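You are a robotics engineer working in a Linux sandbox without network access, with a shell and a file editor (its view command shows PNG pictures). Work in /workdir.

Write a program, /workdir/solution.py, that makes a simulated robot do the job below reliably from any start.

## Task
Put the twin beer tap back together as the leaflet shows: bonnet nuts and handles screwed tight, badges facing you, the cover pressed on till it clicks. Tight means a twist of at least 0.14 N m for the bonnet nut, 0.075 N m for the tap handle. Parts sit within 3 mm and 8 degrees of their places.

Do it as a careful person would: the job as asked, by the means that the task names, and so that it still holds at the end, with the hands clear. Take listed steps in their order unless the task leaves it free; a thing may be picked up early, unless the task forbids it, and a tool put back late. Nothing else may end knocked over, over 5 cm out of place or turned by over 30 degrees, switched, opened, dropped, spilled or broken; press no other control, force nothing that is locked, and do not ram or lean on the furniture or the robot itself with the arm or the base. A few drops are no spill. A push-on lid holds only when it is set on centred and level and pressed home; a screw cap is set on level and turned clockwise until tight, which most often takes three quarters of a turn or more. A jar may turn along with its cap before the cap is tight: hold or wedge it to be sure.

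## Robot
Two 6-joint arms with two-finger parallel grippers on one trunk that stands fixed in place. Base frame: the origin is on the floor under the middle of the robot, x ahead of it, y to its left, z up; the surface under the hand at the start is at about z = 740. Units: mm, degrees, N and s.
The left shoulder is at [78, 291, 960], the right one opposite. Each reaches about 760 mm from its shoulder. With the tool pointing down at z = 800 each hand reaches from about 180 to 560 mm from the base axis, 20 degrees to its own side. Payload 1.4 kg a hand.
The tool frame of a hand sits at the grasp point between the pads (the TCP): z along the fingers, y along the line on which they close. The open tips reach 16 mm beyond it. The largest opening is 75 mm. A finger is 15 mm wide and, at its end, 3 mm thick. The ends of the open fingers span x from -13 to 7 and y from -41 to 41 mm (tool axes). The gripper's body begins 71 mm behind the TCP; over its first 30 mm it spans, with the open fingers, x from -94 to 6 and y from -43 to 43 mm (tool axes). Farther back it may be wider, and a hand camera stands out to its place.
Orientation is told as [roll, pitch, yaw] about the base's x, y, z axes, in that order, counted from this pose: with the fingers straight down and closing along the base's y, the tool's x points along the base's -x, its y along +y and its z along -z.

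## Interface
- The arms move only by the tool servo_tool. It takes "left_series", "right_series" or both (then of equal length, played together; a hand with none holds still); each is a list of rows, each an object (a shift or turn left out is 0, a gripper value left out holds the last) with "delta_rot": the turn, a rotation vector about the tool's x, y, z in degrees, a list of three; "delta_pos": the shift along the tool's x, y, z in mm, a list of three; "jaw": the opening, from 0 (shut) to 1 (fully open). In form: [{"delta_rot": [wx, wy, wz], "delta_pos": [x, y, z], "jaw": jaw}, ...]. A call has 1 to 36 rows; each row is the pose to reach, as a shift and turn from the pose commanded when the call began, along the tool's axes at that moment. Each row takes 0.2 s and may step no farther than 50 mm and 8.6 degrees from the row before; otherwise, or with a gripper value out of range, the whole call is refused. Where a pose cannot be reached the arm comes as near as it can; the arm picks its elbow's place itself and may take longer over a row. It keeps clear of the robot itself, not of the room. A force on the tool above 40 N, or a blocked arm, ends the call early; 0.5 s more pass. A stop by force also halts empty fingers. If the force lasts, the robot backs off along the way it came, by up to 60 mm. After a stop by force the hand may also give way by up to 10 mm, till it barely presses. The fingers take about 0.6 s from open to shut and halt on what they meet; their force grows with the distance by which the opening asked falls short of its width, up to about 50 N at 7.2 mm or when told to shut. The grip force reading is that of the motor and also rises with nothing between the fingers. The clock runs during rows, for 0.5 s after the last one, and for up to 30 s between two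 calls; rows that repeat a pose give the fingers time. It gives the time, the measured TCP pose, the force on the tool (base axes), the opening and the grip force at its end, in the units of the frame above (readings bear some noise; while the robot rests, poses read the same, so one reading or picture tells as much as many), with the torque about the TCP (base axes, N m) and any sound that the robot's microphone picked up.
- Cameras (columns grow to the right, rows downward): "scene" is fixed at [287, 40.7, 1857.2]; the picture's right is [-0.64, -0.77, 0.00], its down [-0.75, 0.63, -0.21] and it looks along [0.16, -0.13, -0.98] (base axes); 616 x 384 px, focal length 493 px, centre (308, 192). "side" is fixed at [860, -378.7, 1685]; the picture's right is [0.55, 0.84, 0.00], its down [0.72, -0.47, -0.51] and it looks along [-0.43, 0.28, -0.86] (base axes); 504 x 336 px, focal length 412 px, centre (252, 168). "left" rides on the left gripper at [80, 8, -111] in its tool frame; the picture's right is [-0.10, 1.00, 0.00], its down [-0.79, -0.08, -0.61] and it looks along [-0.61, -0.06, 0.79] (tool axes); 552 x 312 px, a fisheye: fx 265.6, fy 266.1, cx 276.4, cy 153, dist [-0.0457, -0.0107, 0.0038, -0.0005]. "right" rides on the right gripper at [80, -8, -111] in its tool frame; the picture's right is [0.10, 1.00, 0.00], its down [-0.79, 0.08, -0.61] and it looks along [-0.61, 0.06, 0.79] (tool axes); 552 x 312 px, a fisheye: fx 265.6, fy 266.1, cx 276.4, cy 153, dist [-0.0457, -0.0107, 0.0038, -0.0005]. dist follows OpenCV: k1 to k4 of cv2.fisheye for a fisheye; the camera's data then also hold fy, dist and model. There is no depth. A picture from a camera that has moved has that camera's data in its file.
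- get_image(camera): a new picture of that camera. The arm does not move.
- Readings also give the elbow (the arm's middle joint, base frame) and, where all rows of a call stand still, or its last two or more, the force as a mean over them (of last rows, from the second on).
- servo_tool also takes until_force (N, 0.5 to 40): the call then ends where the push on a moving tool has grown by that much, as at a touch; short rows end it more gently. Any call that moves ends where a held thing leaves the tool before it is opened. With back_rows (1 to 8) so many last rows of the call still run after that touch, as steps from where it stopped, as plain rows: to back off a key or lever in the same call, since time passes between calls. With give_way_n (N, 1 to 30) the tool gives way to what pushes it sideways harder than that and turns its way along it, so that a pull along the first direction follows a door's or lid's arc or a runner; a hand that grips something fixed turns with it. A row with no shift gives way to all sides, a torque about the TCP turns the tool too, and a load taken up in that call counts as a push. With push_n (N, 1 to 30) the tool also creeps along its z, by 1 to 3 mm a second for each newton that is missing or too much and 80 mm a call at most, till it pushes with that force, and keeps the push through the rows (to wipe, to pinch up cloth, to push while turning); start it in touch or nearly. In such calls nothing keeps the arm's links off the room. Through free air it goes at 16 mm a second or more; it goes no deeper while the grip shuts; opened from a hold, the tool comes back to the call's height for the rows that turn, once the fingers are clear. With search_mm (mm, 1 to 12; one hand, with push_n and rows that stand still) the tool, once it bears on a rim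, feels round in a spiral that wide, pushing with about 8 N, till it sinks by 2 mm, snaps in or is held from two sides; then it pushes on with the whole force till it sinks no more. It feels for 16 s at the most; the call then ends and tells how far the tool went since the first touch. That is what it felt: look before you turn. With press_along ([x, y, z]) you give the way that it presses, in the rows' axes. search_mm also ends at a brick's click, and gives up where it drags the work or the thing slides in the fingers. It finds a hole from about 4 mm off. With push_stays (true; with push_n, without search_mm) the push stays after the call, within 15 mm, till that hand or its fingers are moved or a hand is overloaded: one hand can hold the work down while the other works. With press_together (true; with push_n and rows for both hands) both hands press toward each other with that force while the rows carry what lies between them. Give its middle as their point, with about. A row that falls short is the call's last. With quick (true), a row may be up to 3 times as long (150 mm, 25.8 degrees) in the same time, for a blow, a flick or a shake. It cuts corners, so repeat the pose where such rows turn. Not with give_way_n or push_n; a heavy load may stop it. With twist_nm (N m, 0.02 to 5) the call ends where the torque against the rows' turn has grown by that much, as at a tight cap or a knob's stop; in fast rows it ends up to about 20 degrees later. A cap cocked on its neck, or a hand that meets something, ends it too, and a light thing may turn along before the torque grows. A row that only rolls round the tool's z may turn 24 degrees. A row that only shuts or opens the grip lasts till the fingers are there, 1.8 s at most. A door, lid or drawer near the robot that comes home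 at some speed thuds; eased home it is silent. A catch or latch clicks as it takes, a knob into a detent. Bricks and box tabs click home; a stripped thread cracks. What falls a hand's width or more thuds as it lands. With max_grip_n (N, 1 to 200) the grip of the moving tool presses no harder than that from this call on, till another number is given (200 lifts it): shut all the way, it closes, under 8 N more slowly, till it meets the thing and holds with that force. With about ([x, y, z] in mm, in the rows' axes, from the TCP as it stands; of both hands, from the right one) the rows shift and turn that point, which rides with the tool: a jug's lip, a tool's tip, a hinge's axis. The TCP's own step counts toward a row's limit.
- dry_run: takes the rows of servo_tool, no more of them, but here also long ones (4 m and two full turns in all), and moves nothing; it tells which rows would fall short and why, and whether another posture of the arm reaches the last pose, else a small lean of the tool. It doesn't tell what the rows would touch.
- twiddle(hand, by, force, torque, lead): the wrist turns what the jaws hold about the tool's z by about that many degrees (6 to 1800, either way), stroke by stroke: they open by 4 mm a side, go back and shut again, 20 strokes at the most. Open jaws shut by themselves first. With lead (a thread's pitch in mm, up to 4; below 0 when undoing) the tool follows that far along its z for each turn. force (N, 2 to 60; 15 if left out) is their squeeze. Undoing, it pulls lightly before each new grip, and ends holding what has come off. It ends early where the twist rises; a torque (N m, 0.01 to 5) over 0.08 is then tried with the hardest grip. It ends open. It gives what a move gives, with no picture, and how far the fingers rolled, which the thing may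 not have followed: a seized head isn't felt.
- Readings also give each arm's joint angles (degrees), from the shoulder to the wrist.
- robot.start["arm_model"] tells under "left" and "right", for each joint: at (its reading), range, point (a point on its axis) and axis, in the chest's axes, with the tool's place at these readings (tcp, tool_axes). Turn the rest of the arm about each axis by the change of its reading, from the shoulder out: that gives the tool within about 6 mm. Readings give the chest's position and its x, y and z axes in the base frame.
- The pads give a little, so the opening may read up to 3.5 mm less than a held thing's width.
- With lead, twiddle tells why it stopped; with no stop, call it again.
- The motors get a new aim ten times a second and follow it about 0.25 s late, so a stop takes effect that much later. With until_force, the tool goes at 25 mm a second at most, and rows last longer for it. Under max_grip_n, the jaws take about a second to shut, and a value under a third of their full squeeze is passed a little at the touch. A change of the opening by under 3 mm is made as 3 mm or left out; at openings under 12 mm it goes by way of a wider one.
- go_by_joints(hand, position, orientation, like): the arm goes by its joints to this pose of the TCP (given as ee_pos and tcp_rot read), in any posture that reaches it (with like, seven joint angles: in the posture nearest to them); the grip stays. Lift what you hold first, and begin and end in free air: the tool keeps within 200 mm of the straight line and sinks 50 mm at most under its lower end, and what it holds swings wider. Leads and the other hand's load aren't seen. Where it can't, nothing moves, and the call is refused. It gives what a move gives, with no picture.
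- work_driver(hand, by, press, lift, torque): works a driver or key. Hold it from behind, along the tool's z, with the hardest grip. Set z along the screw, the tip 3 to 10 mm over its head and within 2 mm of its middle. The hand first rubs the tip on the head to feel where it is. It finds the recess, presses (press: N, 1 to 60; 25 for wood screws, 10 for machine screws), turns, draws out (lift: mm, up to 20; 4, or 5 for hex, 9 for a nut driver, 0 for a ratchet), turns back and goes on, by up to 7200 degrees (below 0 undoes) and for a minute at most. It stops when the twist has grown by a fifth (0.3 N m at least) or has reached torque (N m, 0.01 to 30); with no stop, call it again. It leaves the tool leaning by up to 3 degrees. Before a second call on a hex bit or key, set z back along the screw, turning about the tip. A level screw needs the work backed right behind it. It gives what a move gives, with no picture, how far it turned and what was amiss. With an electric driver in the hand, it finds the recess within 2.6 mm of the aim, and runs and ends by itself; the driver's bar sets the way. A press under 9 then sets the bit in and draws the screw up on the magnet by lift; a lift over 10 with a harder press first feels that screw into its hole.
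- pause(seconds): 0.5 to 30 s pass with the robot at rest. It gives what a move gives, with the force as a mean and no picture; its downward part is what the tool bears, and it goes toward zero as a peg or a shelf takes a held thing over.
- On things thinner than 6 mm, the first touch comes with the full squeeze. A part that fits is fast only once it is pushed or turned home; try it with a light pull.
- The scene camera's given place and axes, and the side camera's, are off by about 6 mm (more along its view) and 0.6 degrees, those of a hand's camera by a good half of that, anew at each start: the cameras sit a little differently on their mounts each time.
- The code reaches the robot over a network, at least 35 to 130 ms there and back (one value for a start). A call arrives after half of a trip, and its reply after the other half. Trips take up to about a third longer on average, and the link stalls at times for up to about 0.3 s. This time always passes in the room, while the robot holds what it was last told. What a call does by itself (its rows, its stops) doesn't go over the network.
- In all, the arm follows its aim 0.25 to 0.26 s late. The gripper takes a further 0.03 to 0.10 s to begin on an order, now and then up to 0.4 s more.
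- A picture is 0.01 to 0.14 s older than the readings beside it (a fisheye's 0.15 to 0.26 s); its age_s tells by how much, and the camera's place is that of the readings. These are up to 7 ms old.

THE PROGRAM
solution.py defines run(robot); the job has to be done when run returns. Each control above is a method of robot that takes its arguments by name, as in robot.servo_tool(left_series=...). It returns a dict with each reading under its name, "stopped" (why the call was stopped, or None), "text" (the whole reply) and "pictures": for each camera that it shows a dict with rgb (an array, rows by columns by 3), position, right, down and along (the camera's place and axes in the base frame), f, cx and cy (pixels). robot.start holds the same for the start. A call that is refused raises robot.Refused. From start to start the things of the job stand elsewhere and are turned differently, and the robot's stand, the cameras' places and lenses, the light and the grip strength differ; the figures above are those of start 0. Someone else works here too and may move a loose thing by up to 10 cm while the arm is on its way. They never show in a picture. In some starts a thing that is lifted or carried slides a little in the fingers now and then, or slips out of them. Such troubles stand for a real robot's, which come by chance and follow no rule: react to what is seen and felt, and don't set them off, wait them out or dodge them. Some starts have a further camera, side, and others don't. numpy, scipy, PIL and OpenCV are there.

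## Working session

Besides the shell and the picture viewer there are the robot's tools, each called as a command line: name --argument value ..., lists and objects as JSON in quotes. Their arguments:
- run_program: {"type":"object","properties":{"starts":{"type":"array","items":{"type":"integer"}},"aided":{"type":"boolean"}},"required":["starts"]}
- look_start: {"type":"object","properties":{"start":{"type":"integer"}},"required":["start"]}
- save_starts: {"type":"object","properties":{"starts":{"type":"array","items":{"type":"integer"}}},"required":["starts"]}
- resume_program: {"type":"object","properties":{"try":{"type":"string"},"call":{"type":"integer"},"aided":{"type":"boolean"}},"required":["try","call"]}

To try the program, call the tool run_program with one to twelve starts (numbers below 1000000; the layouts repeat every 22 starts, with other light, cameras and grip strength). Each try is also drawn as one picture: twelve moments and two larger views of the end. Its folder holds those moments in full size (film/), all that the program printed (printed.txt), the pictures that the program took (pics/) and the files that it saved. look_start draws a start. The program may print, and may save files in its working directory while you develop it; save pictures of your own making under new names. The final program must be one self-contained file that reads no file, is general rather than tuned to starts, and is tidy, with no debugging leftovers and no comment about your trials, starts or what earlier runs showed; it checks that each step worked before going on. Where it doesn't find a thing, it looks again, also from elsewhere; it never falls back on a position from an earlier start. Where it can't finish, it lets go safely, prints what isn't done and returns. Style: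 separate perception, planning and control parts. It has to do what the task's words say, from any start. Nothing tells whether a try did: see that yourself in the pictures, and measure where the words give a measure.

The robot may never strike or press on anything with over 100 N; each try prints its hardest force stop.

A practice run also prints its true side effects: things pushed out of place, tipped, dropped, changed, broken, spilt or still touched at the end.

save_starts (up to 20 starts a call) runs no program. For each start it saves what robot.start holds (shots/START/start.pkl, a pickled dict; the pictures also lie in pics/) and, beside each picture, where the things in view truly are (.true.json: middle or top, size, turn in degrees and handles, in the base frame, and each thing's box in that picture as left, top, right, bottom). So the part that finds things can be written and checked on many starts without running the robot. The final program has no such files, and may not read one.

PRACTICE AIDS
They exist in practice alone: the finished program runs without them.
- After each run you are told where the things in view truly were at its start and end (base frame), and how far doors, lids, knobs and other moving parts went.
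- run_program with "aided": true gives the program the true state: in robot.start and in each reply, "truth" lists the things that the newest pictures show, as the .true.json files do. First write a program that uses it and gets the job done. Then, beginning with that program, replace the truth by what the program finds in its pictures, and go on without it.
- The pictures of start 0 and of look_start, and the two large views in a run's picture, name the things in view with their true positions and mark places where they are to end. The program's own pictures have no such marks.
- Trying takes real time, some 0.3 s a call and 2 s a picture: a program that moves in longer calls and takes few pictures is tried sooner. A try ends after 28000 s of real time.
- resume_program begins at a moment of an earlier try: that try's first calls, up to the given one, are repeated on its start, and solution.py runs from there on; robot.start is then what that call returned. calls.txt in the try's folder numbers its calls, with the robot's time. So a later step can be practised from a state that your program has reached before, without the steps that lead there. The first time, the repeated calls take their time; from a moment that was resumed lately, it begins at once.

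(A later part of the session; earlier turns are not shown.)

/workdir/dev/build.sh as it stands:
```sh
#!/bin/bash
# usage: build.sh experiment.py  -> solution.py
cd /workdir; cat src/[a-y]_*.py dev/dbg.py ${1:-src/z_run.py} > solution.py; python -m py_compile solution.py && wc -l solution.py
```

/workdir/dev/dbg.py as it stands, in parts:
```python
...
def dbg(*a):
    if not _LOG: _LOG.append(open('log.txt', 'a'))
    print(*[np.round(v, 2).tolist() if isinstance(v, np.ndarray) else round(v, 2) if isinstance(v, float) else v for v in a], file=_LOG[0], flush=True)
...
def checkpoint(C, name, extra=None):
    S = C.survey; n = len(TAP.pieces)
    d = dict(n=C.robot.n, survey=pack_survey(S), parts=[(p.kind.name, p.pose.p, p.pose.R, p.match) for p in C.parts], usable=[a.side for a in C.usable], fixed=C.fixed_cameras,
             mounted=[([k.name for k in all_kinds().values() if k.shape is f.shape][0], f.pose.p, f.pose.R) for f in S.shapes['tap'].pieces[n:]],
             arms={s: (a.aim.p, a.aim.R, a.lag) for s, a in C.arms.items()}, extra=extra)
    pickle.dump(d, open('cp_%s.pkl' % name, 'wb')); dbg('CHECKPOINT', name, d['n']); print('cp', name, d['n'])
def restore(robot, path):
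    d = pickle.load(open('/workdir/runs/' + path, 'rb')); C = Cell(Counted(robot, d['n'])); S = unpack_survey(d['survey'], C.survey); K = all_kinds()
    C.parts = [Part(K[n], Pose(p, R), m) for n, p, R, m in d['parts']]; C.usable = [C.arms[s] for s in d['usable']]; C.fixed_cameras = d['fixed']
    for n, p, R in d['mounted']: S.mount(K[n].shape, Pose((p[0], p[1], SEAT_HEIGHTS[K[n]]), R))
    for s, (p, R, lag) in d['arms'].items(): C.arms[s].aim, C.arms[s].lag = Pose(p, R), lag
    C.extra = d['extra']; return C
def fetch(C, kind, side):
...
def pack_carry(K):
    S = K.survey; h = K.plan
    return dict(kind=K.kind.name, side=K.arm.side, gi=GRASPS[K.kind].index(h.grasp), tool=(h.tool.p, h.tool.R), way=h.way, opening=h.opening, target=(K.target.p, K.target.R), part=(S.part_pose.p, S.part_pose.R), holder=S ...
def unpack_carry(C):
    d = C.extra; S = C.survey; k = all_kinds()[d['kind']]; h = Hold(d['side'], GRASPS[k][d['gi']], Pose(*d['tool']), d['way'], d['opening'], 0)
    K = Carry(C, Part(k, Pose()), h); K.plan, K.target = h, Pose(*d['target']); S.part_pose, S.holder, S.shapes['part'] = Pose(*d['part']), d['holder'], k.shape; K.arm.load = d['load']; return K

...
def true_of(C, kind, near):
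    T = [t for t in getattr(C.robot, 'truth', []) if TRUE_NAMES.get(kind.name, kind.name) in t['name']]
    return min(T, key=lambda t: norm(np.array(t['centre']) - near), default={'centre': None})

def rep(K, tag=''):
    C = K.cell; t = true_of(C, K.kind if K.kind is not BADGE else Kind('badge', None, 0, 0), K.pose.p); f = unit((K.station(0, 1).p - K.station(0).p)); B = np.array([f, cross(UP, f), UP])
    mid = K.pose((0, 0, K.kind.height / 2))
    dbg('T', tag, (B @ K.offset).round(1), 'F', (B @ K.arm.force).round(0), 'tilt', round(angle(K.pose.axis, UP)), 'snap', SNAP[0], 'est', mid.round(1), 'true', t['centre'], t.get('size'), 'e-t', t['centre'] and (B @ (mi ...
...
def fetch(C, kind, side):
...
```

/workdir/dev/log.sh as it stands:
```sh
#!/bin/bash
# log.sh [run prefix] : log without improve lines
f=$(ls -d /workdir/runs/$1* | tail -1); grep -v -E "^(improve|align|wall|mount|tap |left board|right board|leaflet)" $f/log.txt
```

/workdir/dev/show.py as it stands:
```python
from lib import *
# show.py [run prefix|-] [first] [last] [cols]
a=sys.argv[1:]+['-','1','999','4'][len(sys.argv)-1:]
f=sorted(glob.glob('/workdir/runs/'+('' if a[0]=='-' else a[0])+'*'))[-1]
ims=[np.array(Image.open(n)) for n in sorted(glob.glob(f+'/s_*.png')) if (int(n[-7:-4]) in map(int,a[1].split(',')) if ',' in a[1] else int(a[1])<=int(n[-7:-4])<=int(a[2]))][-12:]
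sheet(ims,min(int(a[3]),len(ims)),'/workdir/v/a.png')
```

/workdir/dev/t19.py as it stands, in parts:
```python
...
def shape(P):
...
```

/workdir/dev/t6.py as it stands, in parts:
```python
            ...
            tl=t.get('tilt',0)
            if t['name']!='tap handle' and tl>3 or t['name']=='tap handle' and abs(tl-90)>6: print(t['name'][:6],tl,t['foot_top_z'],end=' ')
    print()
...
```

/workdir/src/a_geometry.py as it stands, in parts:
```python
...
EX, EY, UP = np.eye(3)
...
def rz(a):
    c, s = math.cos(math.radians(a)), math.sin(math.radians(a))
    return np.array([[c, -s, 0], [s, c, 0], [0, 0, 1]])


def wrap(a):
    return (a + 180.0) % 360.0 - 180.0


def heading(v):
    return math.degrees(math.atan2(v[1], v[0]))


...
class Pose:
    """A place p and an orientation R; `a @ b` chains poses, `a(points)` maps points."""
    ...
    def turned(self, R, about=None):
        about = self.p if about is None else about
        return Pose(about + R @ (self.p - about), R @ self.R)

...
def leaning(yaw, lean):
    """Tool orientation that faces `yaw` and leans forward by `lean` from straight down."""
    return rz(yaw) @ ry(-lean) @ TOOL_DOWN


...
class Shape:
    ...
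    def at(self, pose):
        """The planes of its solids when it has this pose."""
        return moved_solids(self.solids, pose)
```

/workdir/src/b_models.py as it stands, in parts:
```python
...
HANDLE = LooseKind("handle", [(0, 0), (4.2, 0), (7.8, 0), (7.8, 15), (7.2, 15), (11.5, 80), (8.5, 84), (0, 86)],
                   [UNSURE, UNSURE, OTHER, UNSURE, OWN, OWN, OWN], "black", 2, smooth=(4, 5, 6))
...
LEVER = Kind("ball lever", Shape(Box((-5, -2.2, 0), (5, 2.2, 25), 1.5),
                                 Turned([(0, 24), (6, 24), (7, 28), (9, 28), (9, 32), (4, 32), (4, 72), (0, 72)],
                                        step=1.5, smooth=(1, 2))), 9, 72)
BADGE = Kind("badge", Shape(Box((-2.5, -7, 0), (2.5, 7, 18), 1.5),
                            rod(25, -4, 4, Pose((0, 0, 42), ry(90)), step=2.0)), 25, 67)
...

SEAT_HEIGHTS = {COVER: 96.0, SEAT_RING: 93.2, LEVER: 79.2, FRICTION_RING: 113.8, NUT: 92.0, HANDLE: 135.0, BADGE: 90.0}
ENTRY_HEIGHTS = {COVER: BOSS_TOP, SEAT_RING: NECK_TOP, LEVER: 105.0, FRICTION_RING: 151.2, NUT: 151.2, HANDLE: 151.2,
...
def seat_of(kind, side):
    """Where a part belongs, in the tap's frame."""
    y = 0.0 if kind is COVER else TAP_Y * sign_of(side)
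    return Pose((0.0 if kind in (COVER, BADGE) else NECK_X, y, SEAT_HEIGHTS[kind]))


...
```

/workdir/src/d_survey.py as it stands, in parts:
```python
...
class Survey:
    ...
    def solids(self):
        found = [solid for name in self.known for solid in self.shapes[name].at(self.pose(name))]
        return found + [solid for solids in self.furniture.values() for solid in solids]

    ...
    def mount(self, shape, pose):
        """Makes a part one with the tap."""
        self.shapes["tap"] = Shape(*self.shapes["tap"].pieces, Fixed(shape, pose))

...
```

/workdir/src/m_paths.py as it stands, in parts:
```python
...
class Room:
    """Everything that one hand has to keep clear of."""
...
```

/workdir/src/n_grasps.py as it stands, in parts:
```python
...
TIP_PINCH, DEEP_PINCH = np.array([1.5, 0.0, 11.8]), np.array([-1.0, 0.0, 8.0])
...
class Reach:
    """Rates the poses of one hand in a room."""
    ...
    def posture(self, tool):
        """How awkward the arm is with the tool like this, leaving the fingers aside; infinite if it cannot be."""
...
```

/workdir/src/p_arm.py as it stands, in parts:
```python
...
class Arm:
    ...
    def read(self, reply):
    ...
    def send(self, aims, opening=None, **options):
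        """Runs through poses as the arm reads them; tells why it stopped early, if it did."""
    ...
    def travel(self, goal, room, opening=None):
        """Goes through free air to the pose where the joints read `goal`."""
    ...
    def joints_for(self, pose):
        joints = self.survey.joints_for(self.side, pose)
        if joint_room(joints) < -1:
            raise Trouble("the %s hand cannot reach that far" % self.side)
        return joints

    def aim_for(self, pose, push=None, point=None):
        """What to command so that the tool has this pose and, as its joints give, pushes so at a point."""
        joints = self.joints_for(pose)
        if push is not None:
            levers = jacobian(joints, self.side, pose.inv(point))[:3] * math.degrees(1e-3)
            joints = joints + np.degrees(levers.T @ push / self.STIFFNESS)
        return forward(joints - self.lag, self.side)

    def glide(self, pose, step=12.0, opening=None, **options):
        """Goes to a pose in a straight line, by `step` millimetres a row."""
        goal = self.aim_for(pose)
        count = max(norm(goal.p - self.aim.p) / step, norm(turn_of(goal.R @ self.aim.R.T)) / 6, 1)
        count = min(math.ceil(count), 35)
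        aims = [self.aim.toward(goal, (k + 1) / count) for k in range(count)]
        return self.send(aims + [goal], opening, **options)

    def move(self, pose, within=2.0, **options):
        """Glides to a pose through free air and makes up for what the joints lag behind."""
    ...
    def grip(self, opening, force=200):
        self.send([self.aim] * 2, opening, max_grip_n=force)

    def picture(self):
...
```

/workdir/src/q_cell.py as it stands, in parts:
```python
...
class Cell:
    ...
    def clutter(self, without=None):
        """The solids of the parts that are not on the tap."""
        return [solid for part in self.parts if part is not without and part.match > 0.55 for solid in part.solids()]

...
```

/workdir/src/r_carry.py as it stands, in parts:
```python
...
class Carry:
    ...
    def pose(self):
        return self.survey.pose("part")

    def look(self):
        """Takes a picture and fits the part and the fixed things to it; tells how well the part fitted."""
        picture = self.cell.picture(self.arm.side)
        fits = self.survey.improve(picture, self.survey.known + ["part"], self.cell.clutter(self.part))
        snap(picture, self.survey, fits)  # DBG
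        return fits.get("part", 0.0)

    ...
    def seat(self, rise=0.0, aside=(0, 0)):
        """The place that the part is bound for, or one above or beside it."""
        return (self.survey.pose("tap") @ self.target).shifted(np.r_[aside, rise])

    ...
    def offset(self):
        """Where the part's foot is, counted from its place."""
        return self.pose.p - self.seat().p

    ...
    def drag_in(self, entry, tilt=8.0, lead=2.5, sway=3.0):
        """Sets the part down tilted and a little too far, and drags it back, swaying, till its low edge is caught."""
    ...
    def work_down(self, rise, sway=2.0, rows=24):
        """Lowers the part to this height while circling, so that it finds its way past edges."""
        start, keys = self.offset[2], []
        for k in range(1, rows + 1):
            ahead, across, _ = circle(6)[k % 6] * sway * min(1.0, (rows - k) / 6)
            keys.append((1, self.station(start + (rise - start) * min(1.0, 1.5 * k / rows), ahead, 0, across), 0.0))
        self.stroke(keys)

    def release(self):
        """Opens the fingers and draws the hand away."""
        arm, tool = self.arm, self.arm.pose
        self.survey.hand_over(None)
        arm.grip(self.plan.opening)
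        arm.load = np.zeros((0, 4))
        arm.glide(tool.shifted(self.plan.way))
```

View /workdir/v/a.png

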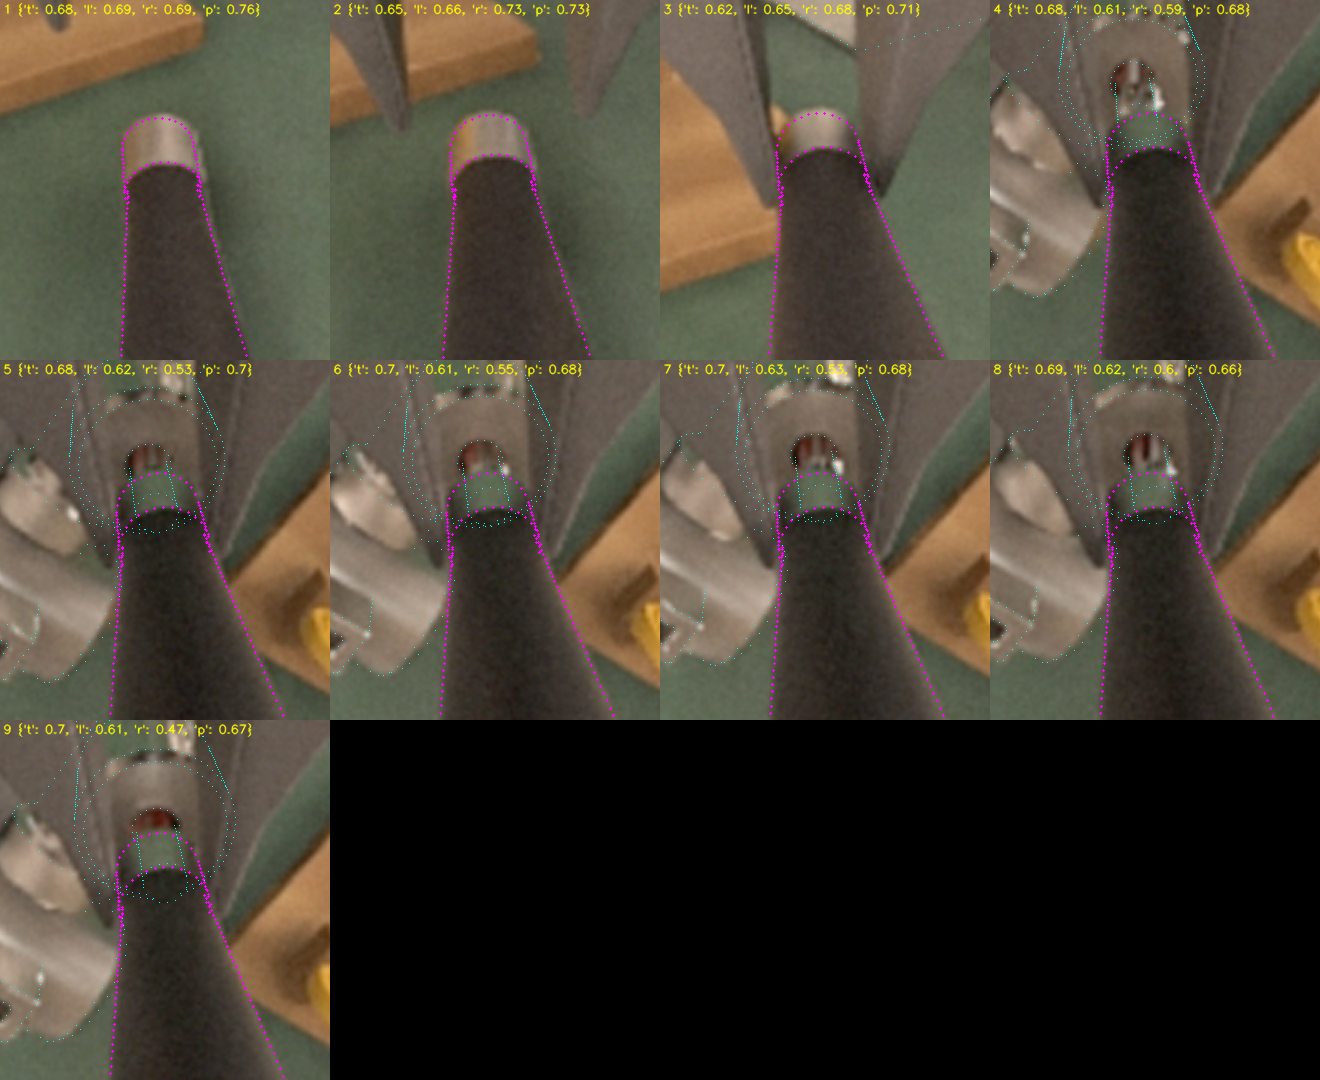

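```bash
cd /workdir && cat > dev/x3.py <<'EOF'
def run(robot):
    C=restore(robot,'042_start3/cp_p.pkl');S=C.survey;K=unpack_carry(C);a=K.arm
    def rep2(tag):
        t=true_of(C,K.kind,K.seat(20).p);l=true_of(C,LEVER,K.seat(0).p);dbg('T',tag,'F',a.force,'T',a.torque,'w',a.width,'true',t['centre'],t.get('yaw'),t.get('tilt'),t.get('foot_top_z'),'lever',l['centre'],l.get('tilt'),l.get('foot_top_z'))
    for r in(3,0):
        K.work_down(r,1.0);K.look();rep(K,r);rep2(r)
    z=K.offset[2]
    K.release();K.look();rep(K,'released');rep2('released')
    R=Reach(S,'left',Room(S.solids()+C.clutter()));c=K.seat(z).p;opts=[]
    for lean in range(0,50,5):
        for yaw in range(-90,91,10):
            T=Pose(c+UP*70,leaning(yaw,lean))@Pose(-DEEP_PINCH)
            opts.append((max(R.posture(T.turned(rz(t),c)) for t in(-45,0,45))+lean/30,lean,yaw))
    cost,lean,yaw=min(opts);dbg('plan',cost,lean,yaw)
    def tool(t,z): 
        c=K.seat(z).p;return (Pose(c+UP*70,leaning(yaw,lean))@Pose(-DEEP_PINCH)).turned(rz(t),c)
    def arc(u,v,z,step=7): return [a.aim_for(tool(t,z)) for t in np.linspace(u,v,max(2,math.ceil(abs(u-v)/step)+1))]
    a.travel(a.joints_for(tool(45,z+45)),Room(S.solids()+K.kind.shape.at(K.pose)),40)
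    a.move(tool(45,z+35));K.look();a.move(tool(45,z+5),within=1);K.look();rep(K,'over');a.move(tool(45,z));K.look()
    checkpoint(C,'q',pack_carry(K))
    for k in range(18):
        a.grip(0,20);st=a.send(arc(45,-45,z),twist_nm=0.1);K.look();rep(K,k);rep2((k,bool(st),heading(a.pose.R[:,1])-heading(tool(45,z).R[:,1])))
        now=45+wrap(heading(a.pose.R[:,1])-heading(tool(45,z).R[:,1]))
        a.grip(36);a.send(arc(now,45,z))
        if st and now>35 and k>8: break
        z-=.3
    a.glide(tool(45,z+50));K.look();rep(K,'end');rep2('end')
    checkpoint(C,'r',pack_carry(K))
EOF
dev/build.sh dev/x3.py
```

```text
2025 solution.py
```

resume_program --try "042_start3" --call 408 --aided true

```text
start 3: the program crashed; ended at 656 s after 7 calls; force stops 0; side effects: none; picture: runs/043_start3/film.png
truly, at the start (base frame, mm): seat ring middle [608.0, 162.0, 746.0], turned 105.0 degrees; ball lever middle [498.0, 267.0, 788.0], turned -91.0 degrees; friction ring middle [347.0, 169.0, 744.0], turned 82.0 degrees; beer badge middle [496.0, 192.0, 783.0], turned -91.0 degrees; seat ring middle [327.0, 22.0, 746.0], turned 138.0 degrees; ball lever middle [417.0, -335.0, 788.0], turned -115.0 degrees; friction ring middle [586.0, -77.0, 744.0], turned 100.0 degrees; water badge middle [450.0, -267.0, 783.0], turned -115.0 degrees; bonnet nut middle [365.0, 105.0, 757.0], turned 31.0 degrees; tap handle middle [303.0, 207.0, 751.0], turned -25.0 degrees; bonnet nut middle [407.0, -107.0, 757.0], turned -2.0 degrees; tap handle middle [301.0, -265.0, 756.0], turned -140.0 degrees; manifold cover middle [262.0, -84.0, 747.0], turned -165.0 degrees; parts board middle [458.0, 267.0, 759.0], turned -91.0 degrees; parts board middle [381.0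, -317.0, 759.0], turned -115.0 degrees
truly, at the end (base frame, mm): beer badge middle [496.0, 191.0, 783.0], turned -91.0 degrees; seat ring middle [327.0, 22.0, 746.0], turned 138.0 degrees; ball lever middle [417.0, -335.0, 788.0], turned -115.0 degrees; friction ring middle [586.0, -77.0, 744.0], turned 100.0 degrees; water badge middle [450.0, -267.0, 783.0], turned -115.0 degrees; bonnet nut middle [457.0, 60.0, 849.0], turned 54.0 degrees; tap handle middle [458.0, 60.0, 926.0], turned -142.0 degrees; bonnet nut middle [407.0, -107.0, 757.0], turned -2.0 degrees; tap handle middle [301.0, -265.0, 756.0], turned -140.0 degrees; manifold cover middle [532.0, -10.0, 843.0], turned -116.0 degrees; parts board middle [458.0, 267.0, 759.0], turned -91.0 degrees; parts board middle [381.0, -317.0, 759.0], turned -115.0 degrees; leaflet middle [797.0, -82.0, 873.0], turned -88.0 degrees
Traceback (most recent call last):
  File "solution.py", line 2015, in run
    a.travel(a.joints_for(tool(45,z+45)),Room(S.solids()+K.kind.shape.at(K.pose)),40)
    ~~~~~~~~^^^^^^^^^^^^^^^^^^^^^^^^^^^^^^^^^^^^^^^^^^^^^^^^^^^^^^^^^^^^^^^^^^^^^^^^^
  File "solution.py", line 1551, in travel
    raise NoWay("there is no free way for the %s hand" % self.side)
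<run_path>.NoWay: there is no free way for the left hand
```

```bash
cd /workdir && dev/log.sh 043 | grep -E "^T|CHECK|^plan" | cut -c1-200; cd dev; python show.py - 1,2,3,4,5,6,7,10 0 4
```

```text
T 3 [0.3, -0.6, 9.8] F [-0.0, -1.0, -0.0] tilt 1 snap 1 est [455.3, 62.1, 927.8] true [458.0, 60.0, 926.0] [24.0, 24.0, 86.0] e-t [-0.7, 3.4, 1.8] size 0.007
T 3 F [0.3, -0.9, -0.4] T [0.04, -0.04, -0.02] w 15.8 true [458.0, 60.0, 926.0] -141.0 0 [883.0, 969.0] lever [458.0, 60.0, 855.0] 0 [819.0, 891.0]
T 0 [0.0, -0.4, 9.7] F [-2.0, 2.0, 2.0] tilt 2 snap 2 est [454.7, 61.6, 927.6] true [457.0, 60.0, 926.0] [24.0, 24.0, 86.0] e-t [-0.7, 2.8, 1.6] size 0.007
T 0 F [-2.8, -0.3, 2.1] T [0.02, -0.02, 0.01] w 15.8 true [457.0, 60.0, 926.0] -142.0 0 [883.0, 969.0] lever [458.0, 60.0, 855.0] 0 [819.0, 891.0]
T released [0.2, -0.6, 9.4] F [-1.0, -4.0, -2.0] tilt 2 snap 3 est [455.0, 61.6, 927.4] true [458.0, 60.0, 926.0] [24.0, 24.0, 86.0] e-t [-1.2, 3.2, 1.4] size 0.009
T released F [1.8, -3.4, -2.1] T [-0.02, 0.04, 0.0] w 29.7 true [458.0, 60.0, 926.0] -142.0 0 [883.0, 969.0] lever [458.0, 60.0, 855.0] 0 [819.0, 891.0]
plan 1.17 20 -30
```

```bash
cd /workdir && python - <<'EOF'
s=open('dev/x3.py').read()
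s=s.replace("for r in(3,0):","for r in(3,):").replace("K.release();K.look()","K.plan.way=-60*a.pose.axis;K.release();K.look()")
open('dev/x3.py','w').write(s)
EOF
dev/build.sh dev/x3.py
```

```text
2025 solution.py
```

resume_program --try "042_start3" --call 408 --aided true

```text
start 3: the program ran to its end; ended at 877 s after 108 calls; force stops 0; side effects: none; picture: runs/044_start3/film.png
truly, at the start (base frame, mm): seat ring middle [608.0, 162.0, 746.0], turned 105.0 degrees; ball lever middle [498.0, 267.0, 788.0], turned -91.0 degrees; friction ring middle [347.0, 169.0, 744.0], turned 82.0 degrees; beer badge middle [496.0, 192.0, 783.0], turned -91.0 degrees; seat ring middle [327.0, 22.0, 746.0], turned 138.0 degrees; ball lever middle [417.0, -335.0, 788.0], turned -115.0 degrees; friction ring middle [586.0, -77.0, 744.0], turned 100.0 degrees; water badge middle [450.0, -267.0, 783.0], turned -115.0 degrees; bonnet nut middle [365.0, 105.0, 757.0], turned 31.0 degrees; tap handle middle [303.0, 207.0, 751.0], turned -25.0 degrees; bonnet nut middle [407.0, -107.0, 757.0], turned -2.0 degrees; tap handle middle [301.0, -265.0, 756.0], turned -140.0 degrees; manifold cover middle [262.0, -84.0, 747.0], turned -165.0 degrees; parts board middle [458.0, 267.0, 759.0], turned -91.0 degrees; parts board middle [381.0, -317.0, 759.0], turned -115.0 degrees
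truly, at the end (base frame, mm): beer badge middle [496.0, 191.0, 783.0], turned -91.0 degrees; seat ring middle [327.0, 22.0, 746.0], turned 138.0 degrees; ball lever middle [417.0, -335.0, 788.0], turned -115.0 degrees; friction ring middle [586.0, -77.0, 744.0], turned 100.0 degrees; water badge middle [450.0, -267.0, 783.0], turned -115.0 degrees; bonnet nut middle [457.0, 60.0, 849.0], turned 54.0 degrees; tap handle middle [457.0, 60.0, 922.0], turned -139.0 degrees; bonnet nut middle [407.0, -107.0, 757.0], turned -2.0 degrees; tap handle middle [301.0, -265.0, 756.0], turned -140.0 degrees; manifold cover middle [532.0, -10.0, 843.0], turned -116.0 degrees; parts board middle [381.0, -317.0, 759.0], turned -115.0 degrees; parts board middle [458.0, 267.0, 759.0], turned -91.0 degrees; leaflet middle [797.0, -82.0, 873.0], turned -88.0 degrees
cp q 424
cp r 516
```

```bash
cd /workdir && dev/log.sh 044 | grep -E "^T|CHECK|^plan" | cut -c1-200; cd dev; python show.py - 2,3,4,5,6,10,14,16 0 4
```

```text
T 3 [0.3, -0.7, 9.8] F [-0.0, -0.0, 1.0] tilt 1 snap 1 est [455.4, 61.9, 927.8] true [458.0, 60.0, 926.0] [24.0, 24.0, 86.0] e-t [-0.8, 3.1, 1.8] size 0.007
T 3 F [-0.3, -0.4, 0.7] T [0.06, -0.07, -0.03] w 15.8 true [458.0, 60.0, 926.0] -141.0 0 [883.0, 969.0] lever [458.0, 60.0, 855.0] 0 [819.0, 891.0]
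T released [0.4, -0.9, 9.4] F [2.0, 5.0, 1.0] tilt 2 snap 2 est [455.5, 61.8, 927.4] true [458.0, 60.0, 926.0] [24.0, 24.0, 86.0] e-t [-0.8, 3.0, 1.4] size 0.009
T released F [-1.6, 5.2, 0.9] T [-0.01, 0.0, -0.04] w 29.7 true [458.0, 60.0, 926.0] -141.0 0 [883.0, 969.0] lever [458.0, 60.0, 855.0] 0 [819.0, 891.0]
plan 1.17 20 -30
T over [0.6, -0.8, 9.0] F [-2.0, 4.0, -0.0] tilt 1 snap 4 est [455.7, 62.1, 927.0] true [458.0, 60.0, 926.0] [24.0, 24.0, 86.0] e-t [-0.4, 3.1, 1.0] size 0.012
CHECKPOINT q 424
T 0 [0.4, -0.6, 9.2] F [-4.0, 7.0, 0.0] tilt 1 snap 6 est [455.4, 62.0, 927.2] true [456.0, 60.0, 926.0] [24.0, 24.0, 86.0] e-t [0.8, 2.0, 1.2] size 0.010
T (0, False, -89.6258545405035) F [-7.3, 3.2, 0.4] T [0.03, -0.04, 0.08] w 22.7 true [456.0, 60.0, 926.0] 129.0 1 [883.0, 969.0] lever [457.0, 60.0, 855.0] 1 [819.0, 891.0]
T 1 [0.3, -0.6, 9.2] F [-5.0, 7.0, 1.0] tilt 1 snap 7 est [455.2, 62.0, 927.2] true [456.0, 60.0, 926.0] [24.0, 24.0, 86.0] e-t [0.7, 2.1, 1.2] size 0.010
T (1, False, -89.80731432347999) F [-8.0, 2.3, 1.0] T [-0.04, -0.02, 0.05] w 22.7 true [456.0, 60.0, 926.0] 41.0 1 [883.0, 969.0] lever [457.0, 60.0, 855.0] 1 [819.0, 891.0]
T 2 [0.2, -0.5, 9.2] F [-2.0, 1.0, 1.0] tilt 2 snap 8 est [455.1, 62.0, 927.2] true [456.0, 60.0, 926.0] [24.0, 24.0, 86.0] e-t [0.6, 2.1, 1.2] size 0.011
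T (2, False, -89.7554141724497) F [-2.2, -0.7, 0.6] T [0.05, 0.01, 0.12] w 22.7 true [456.0, 60.0, 926.0] -47.0 1 [883.0, 969.0] lever [457.0, 60.0, 855.0] 1 [819.0, 892.0]
T 3 [0.2, -0.5, 9.2] F [-3.0, 5.0, -0.0] tilt 2 snap 9 est [455.0, 62.1, 927.1] true [456.0, 60.0, 925.0] [24.0, 24.0, 86.0] e-t [0.6, 2.2, 2.1] size 0.012
T (3, False, -89.75725281519628) F [-5.7, 1.5, -0.1] T [-0.02, 0.01, 0.04] w 22.7 true [456.0, 60.0, 925.0] -135.0 1 [882.0, 968.0] lever [457.0, 60.0, 855.0] 1 [819.0, 891.0]
T 4 [0.2, -0.4, 9.1] F [-3.0, 5.0, -1.0] tilt 2 snap 10 est [455.0, 62.1, 927.1] true [456.0, 60.0, 925.0] [24.0, 24.0, 86.0] e-t [0.5, 2.3, 2.1] size 0.013
T (4, False, -89.77149558251065) F [-5.4, 1.9, -0.7] T [0.03, 0.03, 0.07] w 22.7 true [456.0, 60.0, 925.0] 136.0 1 [882.0, 968.0] lever [457.0, 60.0, 855.0] 1 [819.0, 891.0]
T 5 [0.2, -0.4, 9.1] F [-3.0, 5.0, 0.0] tilt 2 snap 11 est [454.9, 62.1, 927.1] true [456.0, 60.0, 925.0] [24.0, 24.0, 86.0] e-t [0.5, 2.3, 2.1] size 0.013
T (5, False, -89.68660472616035) F [-5.7, 1.7, 0.1] T [0.0, 0.05, 0.1] w 22.7 true [456.0, 60.0, 925.0] 49.0 1 [882.0, 968.0] lever [457.0, 60.0, 856.0] 1 [819.0, 892.0]
T 6 [0.1, -0.3, 9.1] F [-5.0, 7.0, -5.0] tilt 2 snap 12 est [454.8, 62.1, 927.1] true [455.0, 61.0, 925.0] [24.0, 24.0, 86.0] e-t [0.6, 0.9, 2.1] size 0.013
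T (6, False, -89.93525338947192) F [-8.5, 2.6, -5.3] T [0.0, -0.03, 0.06] w 22.4 true [455.0, 61.0, 925.0] -39.0 1 [881.0, 968.0] lever [456.0, 60.0, 856.0] 1 [819.0, 892.0]
T 7 [0.1, -0.3, 9.1] F [-4.0, 6.0, -6.0] tilt 2 snap 13 est [454.8, 62.1, 927.1] true [456.0, 61.0, 924.0] [24.0, 24.0, 86.0] e-t [-0.2, 1.6, 3.1] size 0.014
T (7, False, -89.60828764101281) F [-7.0, 1.8, -6.4] T [-0.02, -0.05, 0.07] w 22.7 true [456.0, 61.0, 924.0] -126.0 1 [881.0, 967.0] lever [456.0, 60.0, 856.0] 1 [820.0, 892.0]
T 8 [0.1, -0.3, 9.1] F [1.0, -7.0, 5.0] tilt 2 snap 14 est [454.7, 62.1, 927.1] true [455.0, 60.0, 923.0] [24.0, 24.0, 86.0] e-t [1.1, 1.8, 4.1] size 0.014
T (8, False, -89.70690604925659) F [5.5, -4.3, 4.7] T [0.09, 0.09, 0.07] w 22.7 true [455.0, 60.0, 923.0] 147.0 1 [880.0, 966.0] lever [457.0, 60.0, 855.0] 1 [819.0, 891.0]
T 9 [0.1, -0.3, 9.1] F [2.0, -6.0, 4.0] tilt 2 snap 15 est [454.7, 62.1, 927.1] true [456.0, 60.0, 923.0] [24.0, 24.0, 86.0] e-t [0.4, 2.4, 4.1] size 0.014
T (9, False, -89.56633296229325) F [5.9, -3.5, 4.4] T [0.04, 0.07, 0.1] w 22.7 true [456.0, 60.0, 923.0] 59.0 1 [879.0, 966.0] lever [457.0, 60.0, 855.0] 1 [819.0, 891.0]
T 10 [0.0, -0.2, 9.1] F [-4.0, 6.0, -3.0] tilt 2 snap 16 est [454.7, 62.1, 927.1] true [456.0, 60.0, 923.0] [24.0, 24.0, 86.0] e-t [0.4, 2.5, 4.1] size 0.015
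T (10, False, -89.66509897630601) F [-6.8, 2.4, -3.0] T [-0.05, -0.01, 0.09] w 22.7 true [456.0, 60.0, 923.0] -30.0 1 [880.0, 966.0] lever [457.0, 60.0, 856.0] 1 [820.0, 892.0]
T 11 [0.0, -0.2, 9.1] F [-3.0, 6.0, -0.0] tilt 2 snap 17 est [454.7, 62.1, 927.1] true [456.0, 60.0, 922.0] [24.0, 24.0, 86.0] e-t [0.4, 2.5, 5.1] size 0.015
T (11, False, -89.67126777170796) F [-6.3, 2.3, -0.1] T [-0.01, -0.02, 0.07] w 22.7 true [456.0, 60.0, 922.0] -117.0 1 [879.0, 965.0] lever [457.0, 60.0, 855.0] 1 [819.0, 891.0]
T 12 [0.0, -0.2, 9.1] F [-5.0, 7.0, 0.0] tilt 2 snap 18 est [454.7, 62.1, 927.0] true [456.0, 60.0, 922.0] [24.0, 24.0, 86.0] e-t [0.4, 2.5, 5.0] size 0.015
T (12, False, -88.17594102812546) F [-8.4, 1.9, 0.4] T [0.03, -0.05, 0.35] w 22.7 true [456.0, 60.0, 922.0] -157.0 0 [879.0, 966.0] lever [457.0, 60.0, 855.0] 0 [819.0, 891.0]
T 13 [0.1, -0.2, 9.0] F [-5.0, 6.0, -2.0] tilt 2 snap 19 est [454.7, 62.2, 927.0] true [457.0, 60.0, 922.0] [24.0, 24.0, 86.0] e-t [-0.3, 3.1, 5.0] size 0.015
T (13, False, -88.08946226792047) F [-7.8, 1.7, -1.5] T [0.0, -0.04, 0.31] w 22.7 true [457.0, 60.0, 922.0] -157.0 0 [879.0, 965.0] lever [457.0, 60.0, 855.0] 0 [819.0, 891.0]
T 14 [0.1, -0.2, 9.0] F [-5.0, 6.0, 0.0] tilt 2 snap 20 est [454.8, 62.2, 927.0] true [457.0, 60.0, 922.0] [24.0, 24.0, 86.0] e-t [-0.3, 3.1, 5.0] size 0.016
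T (14, False, -88.20819550000844) F [-7.8, 1.5, 0.0] T [0.02, -0.06, 0.35] w 22.7 true [457.0, 60.0, 922.0] -157.0 0 [879.0, 966.0] lever [457.0, 60.0, 855.0] 0 [819.0, 891.0]
T 15 [0.1, -0.2, 9.0] F [-5.0, 7.0, -2.0] tilt 2 snap 21 est [454.8, 62.2, 926.9] true [457.0, 60.0, 922.0] [24.0, 24.0, 86.0] e-t [-0.3, 3.1, 4.9] size 0.016
T (15, False, -88.2044594986302) F [-8.1, 2.0, -2.0] T [0.07, -0.08, 0.35] w 22.7 true [457.0, 60.0, 922.0] -157.0 0 [879.0, 966.0] lever [457.0, 60.0, 855.0] 0 [819.0, 892.0]
T 16 [0.1, -0.2, 8.9] F [1.0, -4.0, 4.0] tilt 2 snap 22 est [454.8, 62.2, 926.9] true [457.0, 60.0, 922.0] [24.0, 24.0, 86.0] e-t [-0.2, 3.1, 4.9] size 0.016
T (16, False, -88.0829269121925) F [3.3, -2.5, 3.9] T [0.0, 0.11, 0.33] w 22.7 true [457.0, 60.0, 922.0] -156.0 0 [879.0, 965.0] lever [457.0, 60.0, 855.0] 0 [819.0, 891.0]
T 17 [0.1, -0.2, 8.9] F [-4.0, 6.0, -0.0] tilt 2 snap 23 est [454.8, 62.2, 926.9] true [458.0, 60.0, 922.0] [24.0, 24.0, 86.0] e-t [-1.0, 3.8, 4.9] size 0.016
T (17, False, -88.07615799553056) F [-7.2, 2.0, -0.3] T [0.06, 0.0, 0.34] w 22.7 true [458.0, 60.0, 922.0] -157.0 0 [879.0, 965.0] lever [457.0, 60.0, 855.0] 0 [819.0, 891.0]
T end [0.1, -0.2, 8.9] F [2.0, -8.0, 3.0] tilt 2 snap 24 est [454.8, 62.3, 926.9] true [457.0, 60.0, 922.0] [24.0, 24.0, 86.0] e-t [-0.2, 3.1, 4.9] size 0.016
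T end F [7.0, -4.7, 2.6] T [0.03, 0.04, 0.0] w 35.6 true [457.0, 60.0, 922.0] -139.0 0 [879.0, 965.0] lever [417.0, -335.0, 788.0] 0 [752.0, 824.0]
CHECKPOINT r 516
```

```bash
cd /workdir
sed -i 's/HANDLE: 135.0/HANDLE: 139.0/' src/b_models.py
cat > dev/x3.py <<'EOF'
def run(robot):
    C=restore(robot,'044_start3/cp_r.pkl');S=C.survey;K=unpack_carry(C);a=K.arm
    def rep2(tag):
        C.picture('scene');C.picture('left');t=true_of(C,K.kind,K.seat(20).p);l=true_of(C,LEVER,K.seat(0).p);dbg('T',tag,'F',a.force,'T',a.torque,'w',a.width,'true',t['centre'],t.get('yaw'),t.get('tilt'),'lever',l['centre'],l.get('yaw'))
    lean,yaw,z=20,-30,4.5
    def tool(t,z): 
        c=K.seat(z).p;return (Pose(c+UP*70,leaning(yaw,lean))@Pose(-DEEP_PINCH)).turned(rz(t),c)
    def arc(u,v,z,step=7): return [a.aim_for(tool(t,z)) for t in np.linspace(u,v,max(2,math.ceil(abs(u-v)/step)+1))]
    a.move(tool(-20,z+45));a.move(tool(-20,z));rep2('open');a.grip(0,30);rep2('shut')
    for t in range(-20,40,6):
        a.send(arc(t,t+6,z,3));rep2(t+6)
    a.send(arc(40,-40,z));rep2('tight');a.grip(36);rep2('open');a.glide(tool(-40,z+50));a.load=np.zeros((0,4))
    S.mount(HANDLE.shape,seat_of(HANDLE,'left'))
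    K=fetch(C,BADGE,'left');a=K.arm;rep(K,'above')
    checkpoint(C,'s',pack_carry(K))
    K.drag_in(12.2);K.look();rep(K,'drag')
    for r in(6,0,-4):
        K.work_down(r);K.look();rep(K,r)
    K.release();K.look();rep(K,'released')
    checkpoint(C,'t',pack_carry(K))
EOF
dev/build.sh dev/x3.py
```

```text
2017 solution.py
```

resume_program --try "044_start3" --call 516 --aided true

```text
start 3: the program ran to its end; ended at 966 s after 78 calls; force stops 0; side effects: none; picture: runs/045_start3/film.png
truly, at the start (base frame, mm): seat ring middle [608.0, 162.0, 746.0], turned 105.0 degrees; ball lever middle [498.0, 267.0, 788.0], turned -91.0 degrees; friction ring middle [347.0, 169.0, 744.0], turned 82.0 degrees; beer badge middle [496.0, 192.0, 783.0], turned -91.0 degrees; seat ring middle [327.0, 22.0, 746.0], turned 138.0 degrees; ball lever middle [417.0, -335.0, 788.0], turned -115.0 degrees; friction ring middle [586.0, -77.0, 744.0], turned 100.0 degrees; water badge middle [450.0, -267.0, 783.0], turned -115.0 degrees; bonnet nut middle [365.0, 105.0, 757.0], turned 31.0 degrees; tap handle middle [303.0, 207.0, 751.0], turned -25.0 degrees; bonnet nut middle [407.0, -107.0, 757.0], turned -2.0 degrees; tap handle middle [301.0, -265.0, 756.0], turned -140.0 degrees; manifold cover middle [262.0, -84.0, 747.0], turned -165.0 degrees; parts board middle [458.0, 267.0, 759.0], turned -91.0 degrees; parts board middle [381.0, -317.0, 759.0], turned -115.0 degrees
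truly, at the end (base frame, mm): ball lever middle [457.0, 60.0, 855.0], turned -86.0 degrees; beer badge middle [473.0, -52.0, 749.0], turned 80.0 degrees; seat ring middle [327.0, 22.0, 746.0], turned 138.0 degrees; ball lever middle [417.0, -335.0, 788.0], turned -115.0 degrees; friction ring middle [586.0, -77.0, 744.0], turned 100.0 degrees; water badge middle [450.0, -267.0, 783.0], turned -115.0 degrees; bonnet nut middle [457.0, 60.0, 849.0], turned 54.0 degrees; tap handle middle [457.0, 60.0, 922.0], turned -137.0 degrees; bonnet nut middle [407.0, -107.0, 757.0], turned -2.0 degrees; tap handle middle [301.0, -265.0, 756.0], turned -140.0 degrees; manifold cover middle [532.0, -10.0, 843.0], turned -116.0 degrees; parts board middle [458.0, 267.0, 759.0], turned -91.0 degrees; parts board middle [381.0, -317.0, 759.0], turned -115.0 degrees; leaflet middle [797.0, -82.0, 873.0], turned -88.0 degrees
cp s 579
cp t 594
```

```bash
cd /workdir && dev/log.sh 045 | grep -E "^T|CHECK|^plan|^gripp" | cut -c1-200; cd dev; python show.py - 1 99 4
```

```text
T open F [4.7, -2.4, 1.1] T [0.02, 0.06, 0.01] w 35.6 true [457.0, 60.0, 922.0] -139.0 0 lever [457.0, 60.0, 855.0] -88.0
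T shut F [5.7, -3.3, 2.1] T [0.02, 0.09, -0.05] w 22.7 true [457.0, 60.0, 922.0] -139.0 0 lever [457.0, 60.0, 855.0] -88.0
T -14 F [5.1, -1.9, -0.2] T [0.02, 0.06, -0.04] w 22.7 true [458.0, 60.0, 922.0] -134.0 0 lever [458.0, 60.0, 855.0] -82.0
T -8 F [6.5, -3.3, 1.4] T [0.08, 0.09, -0.18] w 22.7 true [457.0, 60.0, 922.0] -128.0 0 lever [457.0, 60.0, 855.0] -77.0
T -2 F [8.6, -4.1, 0.9] T [0.03, 0.11, -0.21] w 22.7 true [457.0, 60.0, 922.0] -123.0 0 lever [457.0, 60.0, 855.0] -77.0
T 4 F [7.5, -3.9, 3.0] T [0.05, 0.12, -0.15] w 22.7 true [457.0, 60.0, 922.0] -116.0 0 lever [457.0, 60.0, 855.0] -78.0
T 10 F [-6.2, 3.4, 0.4] T [-0.07, -0.02, -0.14] w 22.7 true [457.0, 60.0, 922.0] -110.0 0 lever [457.0, 60.0, 855.0] -80.0
T 16 F [7.4, -3.5, 1.6] T [0.04, 0.11, -0.09] w 22.7 true [457.0, 60.0, 923.0] -104.0 0 lever [457.0, 60.0, 856.0] -81.0
T 22 F [-5.5, 4.3, -0.1] T [-0.06, 0.03, -0.07] w 22.7 true [458.0, 60.0, 923.0] -98.0 0 lever [457.0, 60.0, 856.0] -81.0
T 28 F [-6.7, 4.2, -0.9] T [-0.07, -0.02, -0.06] w 22.7 true [458.0, 60.0, 923.0] -92.0 0 lever [457.0, 60.0, 856.0] -81.0
T 34 F [6.0, -3.2, 1.1] T [-0.05, 0.08, -0.07] w 22.7 true [458.0, 60.0, 923.0] -86.0 0 lever [457.0, 60.0, 856.0] -81.0
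T 40 F [-5.4, 3.6, 0.7] T [-0.05, -0.01, -0.07] w 22.7 true [458.0, 61.0, 923.0] -80.0 0 lever [457.0, 60.0, 856.0] -81.0
T tight F [-8.8, 3.8, 0.1] T [0.1, -0.15, 0.3] w 22.7 true [457.0, 60.0, 923.0] -156.0 0 lever [457.0, 60.0, 856.0] -105.0
T open F [4.6, -3.4, 1.5] T [0.05, 0.01, 0.06] w 35.6 true [457.0, 60.0, 922.0] -137.0 0 lever [457.0, 60.0, 855.0] -86.0
plan 1.26 left 22.27 22.27 64 [0.0, 0.0, 45.0]
gripped 48.2 50
T above [2.2, -1.1, 27.9] F [-6.0, 2.0, -2.0] tilt 1 snap 4 est [532.9, 62.0, 891.4] true [532.0, 61.0, 893.0] [50.0, 8.0, 67.0] e-t [0.8, 1.1, -1.6] size -0.008
CHECKPOINT s 579
T drag [-0.1, -1.3, 10.9] F [-8.0, 3.0, 0.0] tilt 1 snap 6 est [530.0, 61.3, 874.4] true [529.0, 60.0, 876.0] [50.0, 8.0, 67.0] e-t [0.9, 1.3, -1.6] size -0.009
T 6 [2.4, 1.2, 11.4] F [-7.0, 3.0, 1.0] tilt 1 snap 7 est [532.8, 63.8, 874.9] true [532.0, 62.0, 876.0] [50.0, 8.0, 67.0] e-t [0.7, 1.8, -1.1] size -0.009
T 0 [2.8, -0.1, 10.9] F [-7.0, 3.0, 8.0] tilt 1 snap 8 est [532.7, 62.6, 874.4] true [531.0, 61.0, 876.0] [50.0, 8.0, 67.0] e-t [1.6, 1.7, -1.6] size -0.009
T -4 [2.8, -1.5, 10.5] F [-3.0, 0.0, 15.0] tilt 2 snap 9 est [532.4, 61.2, 874.0] true [531.0, 60.0, 876.0] [50.0, 8.0, 67.0] e-t [1.3, 1.3, -2.0] size -0.009
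T released [2.8, -1.5, 10.5] F [4.0, -2.0, 2.0] tilt 2 snap 10 est [532.4, 61.3, 874.0] true [473.0, -52.0, 749.0] [50.0, 8.0, 67.0] e-t [50.3, 117.6, 125.0] size -0.009
CHECKPOINT t 594
```

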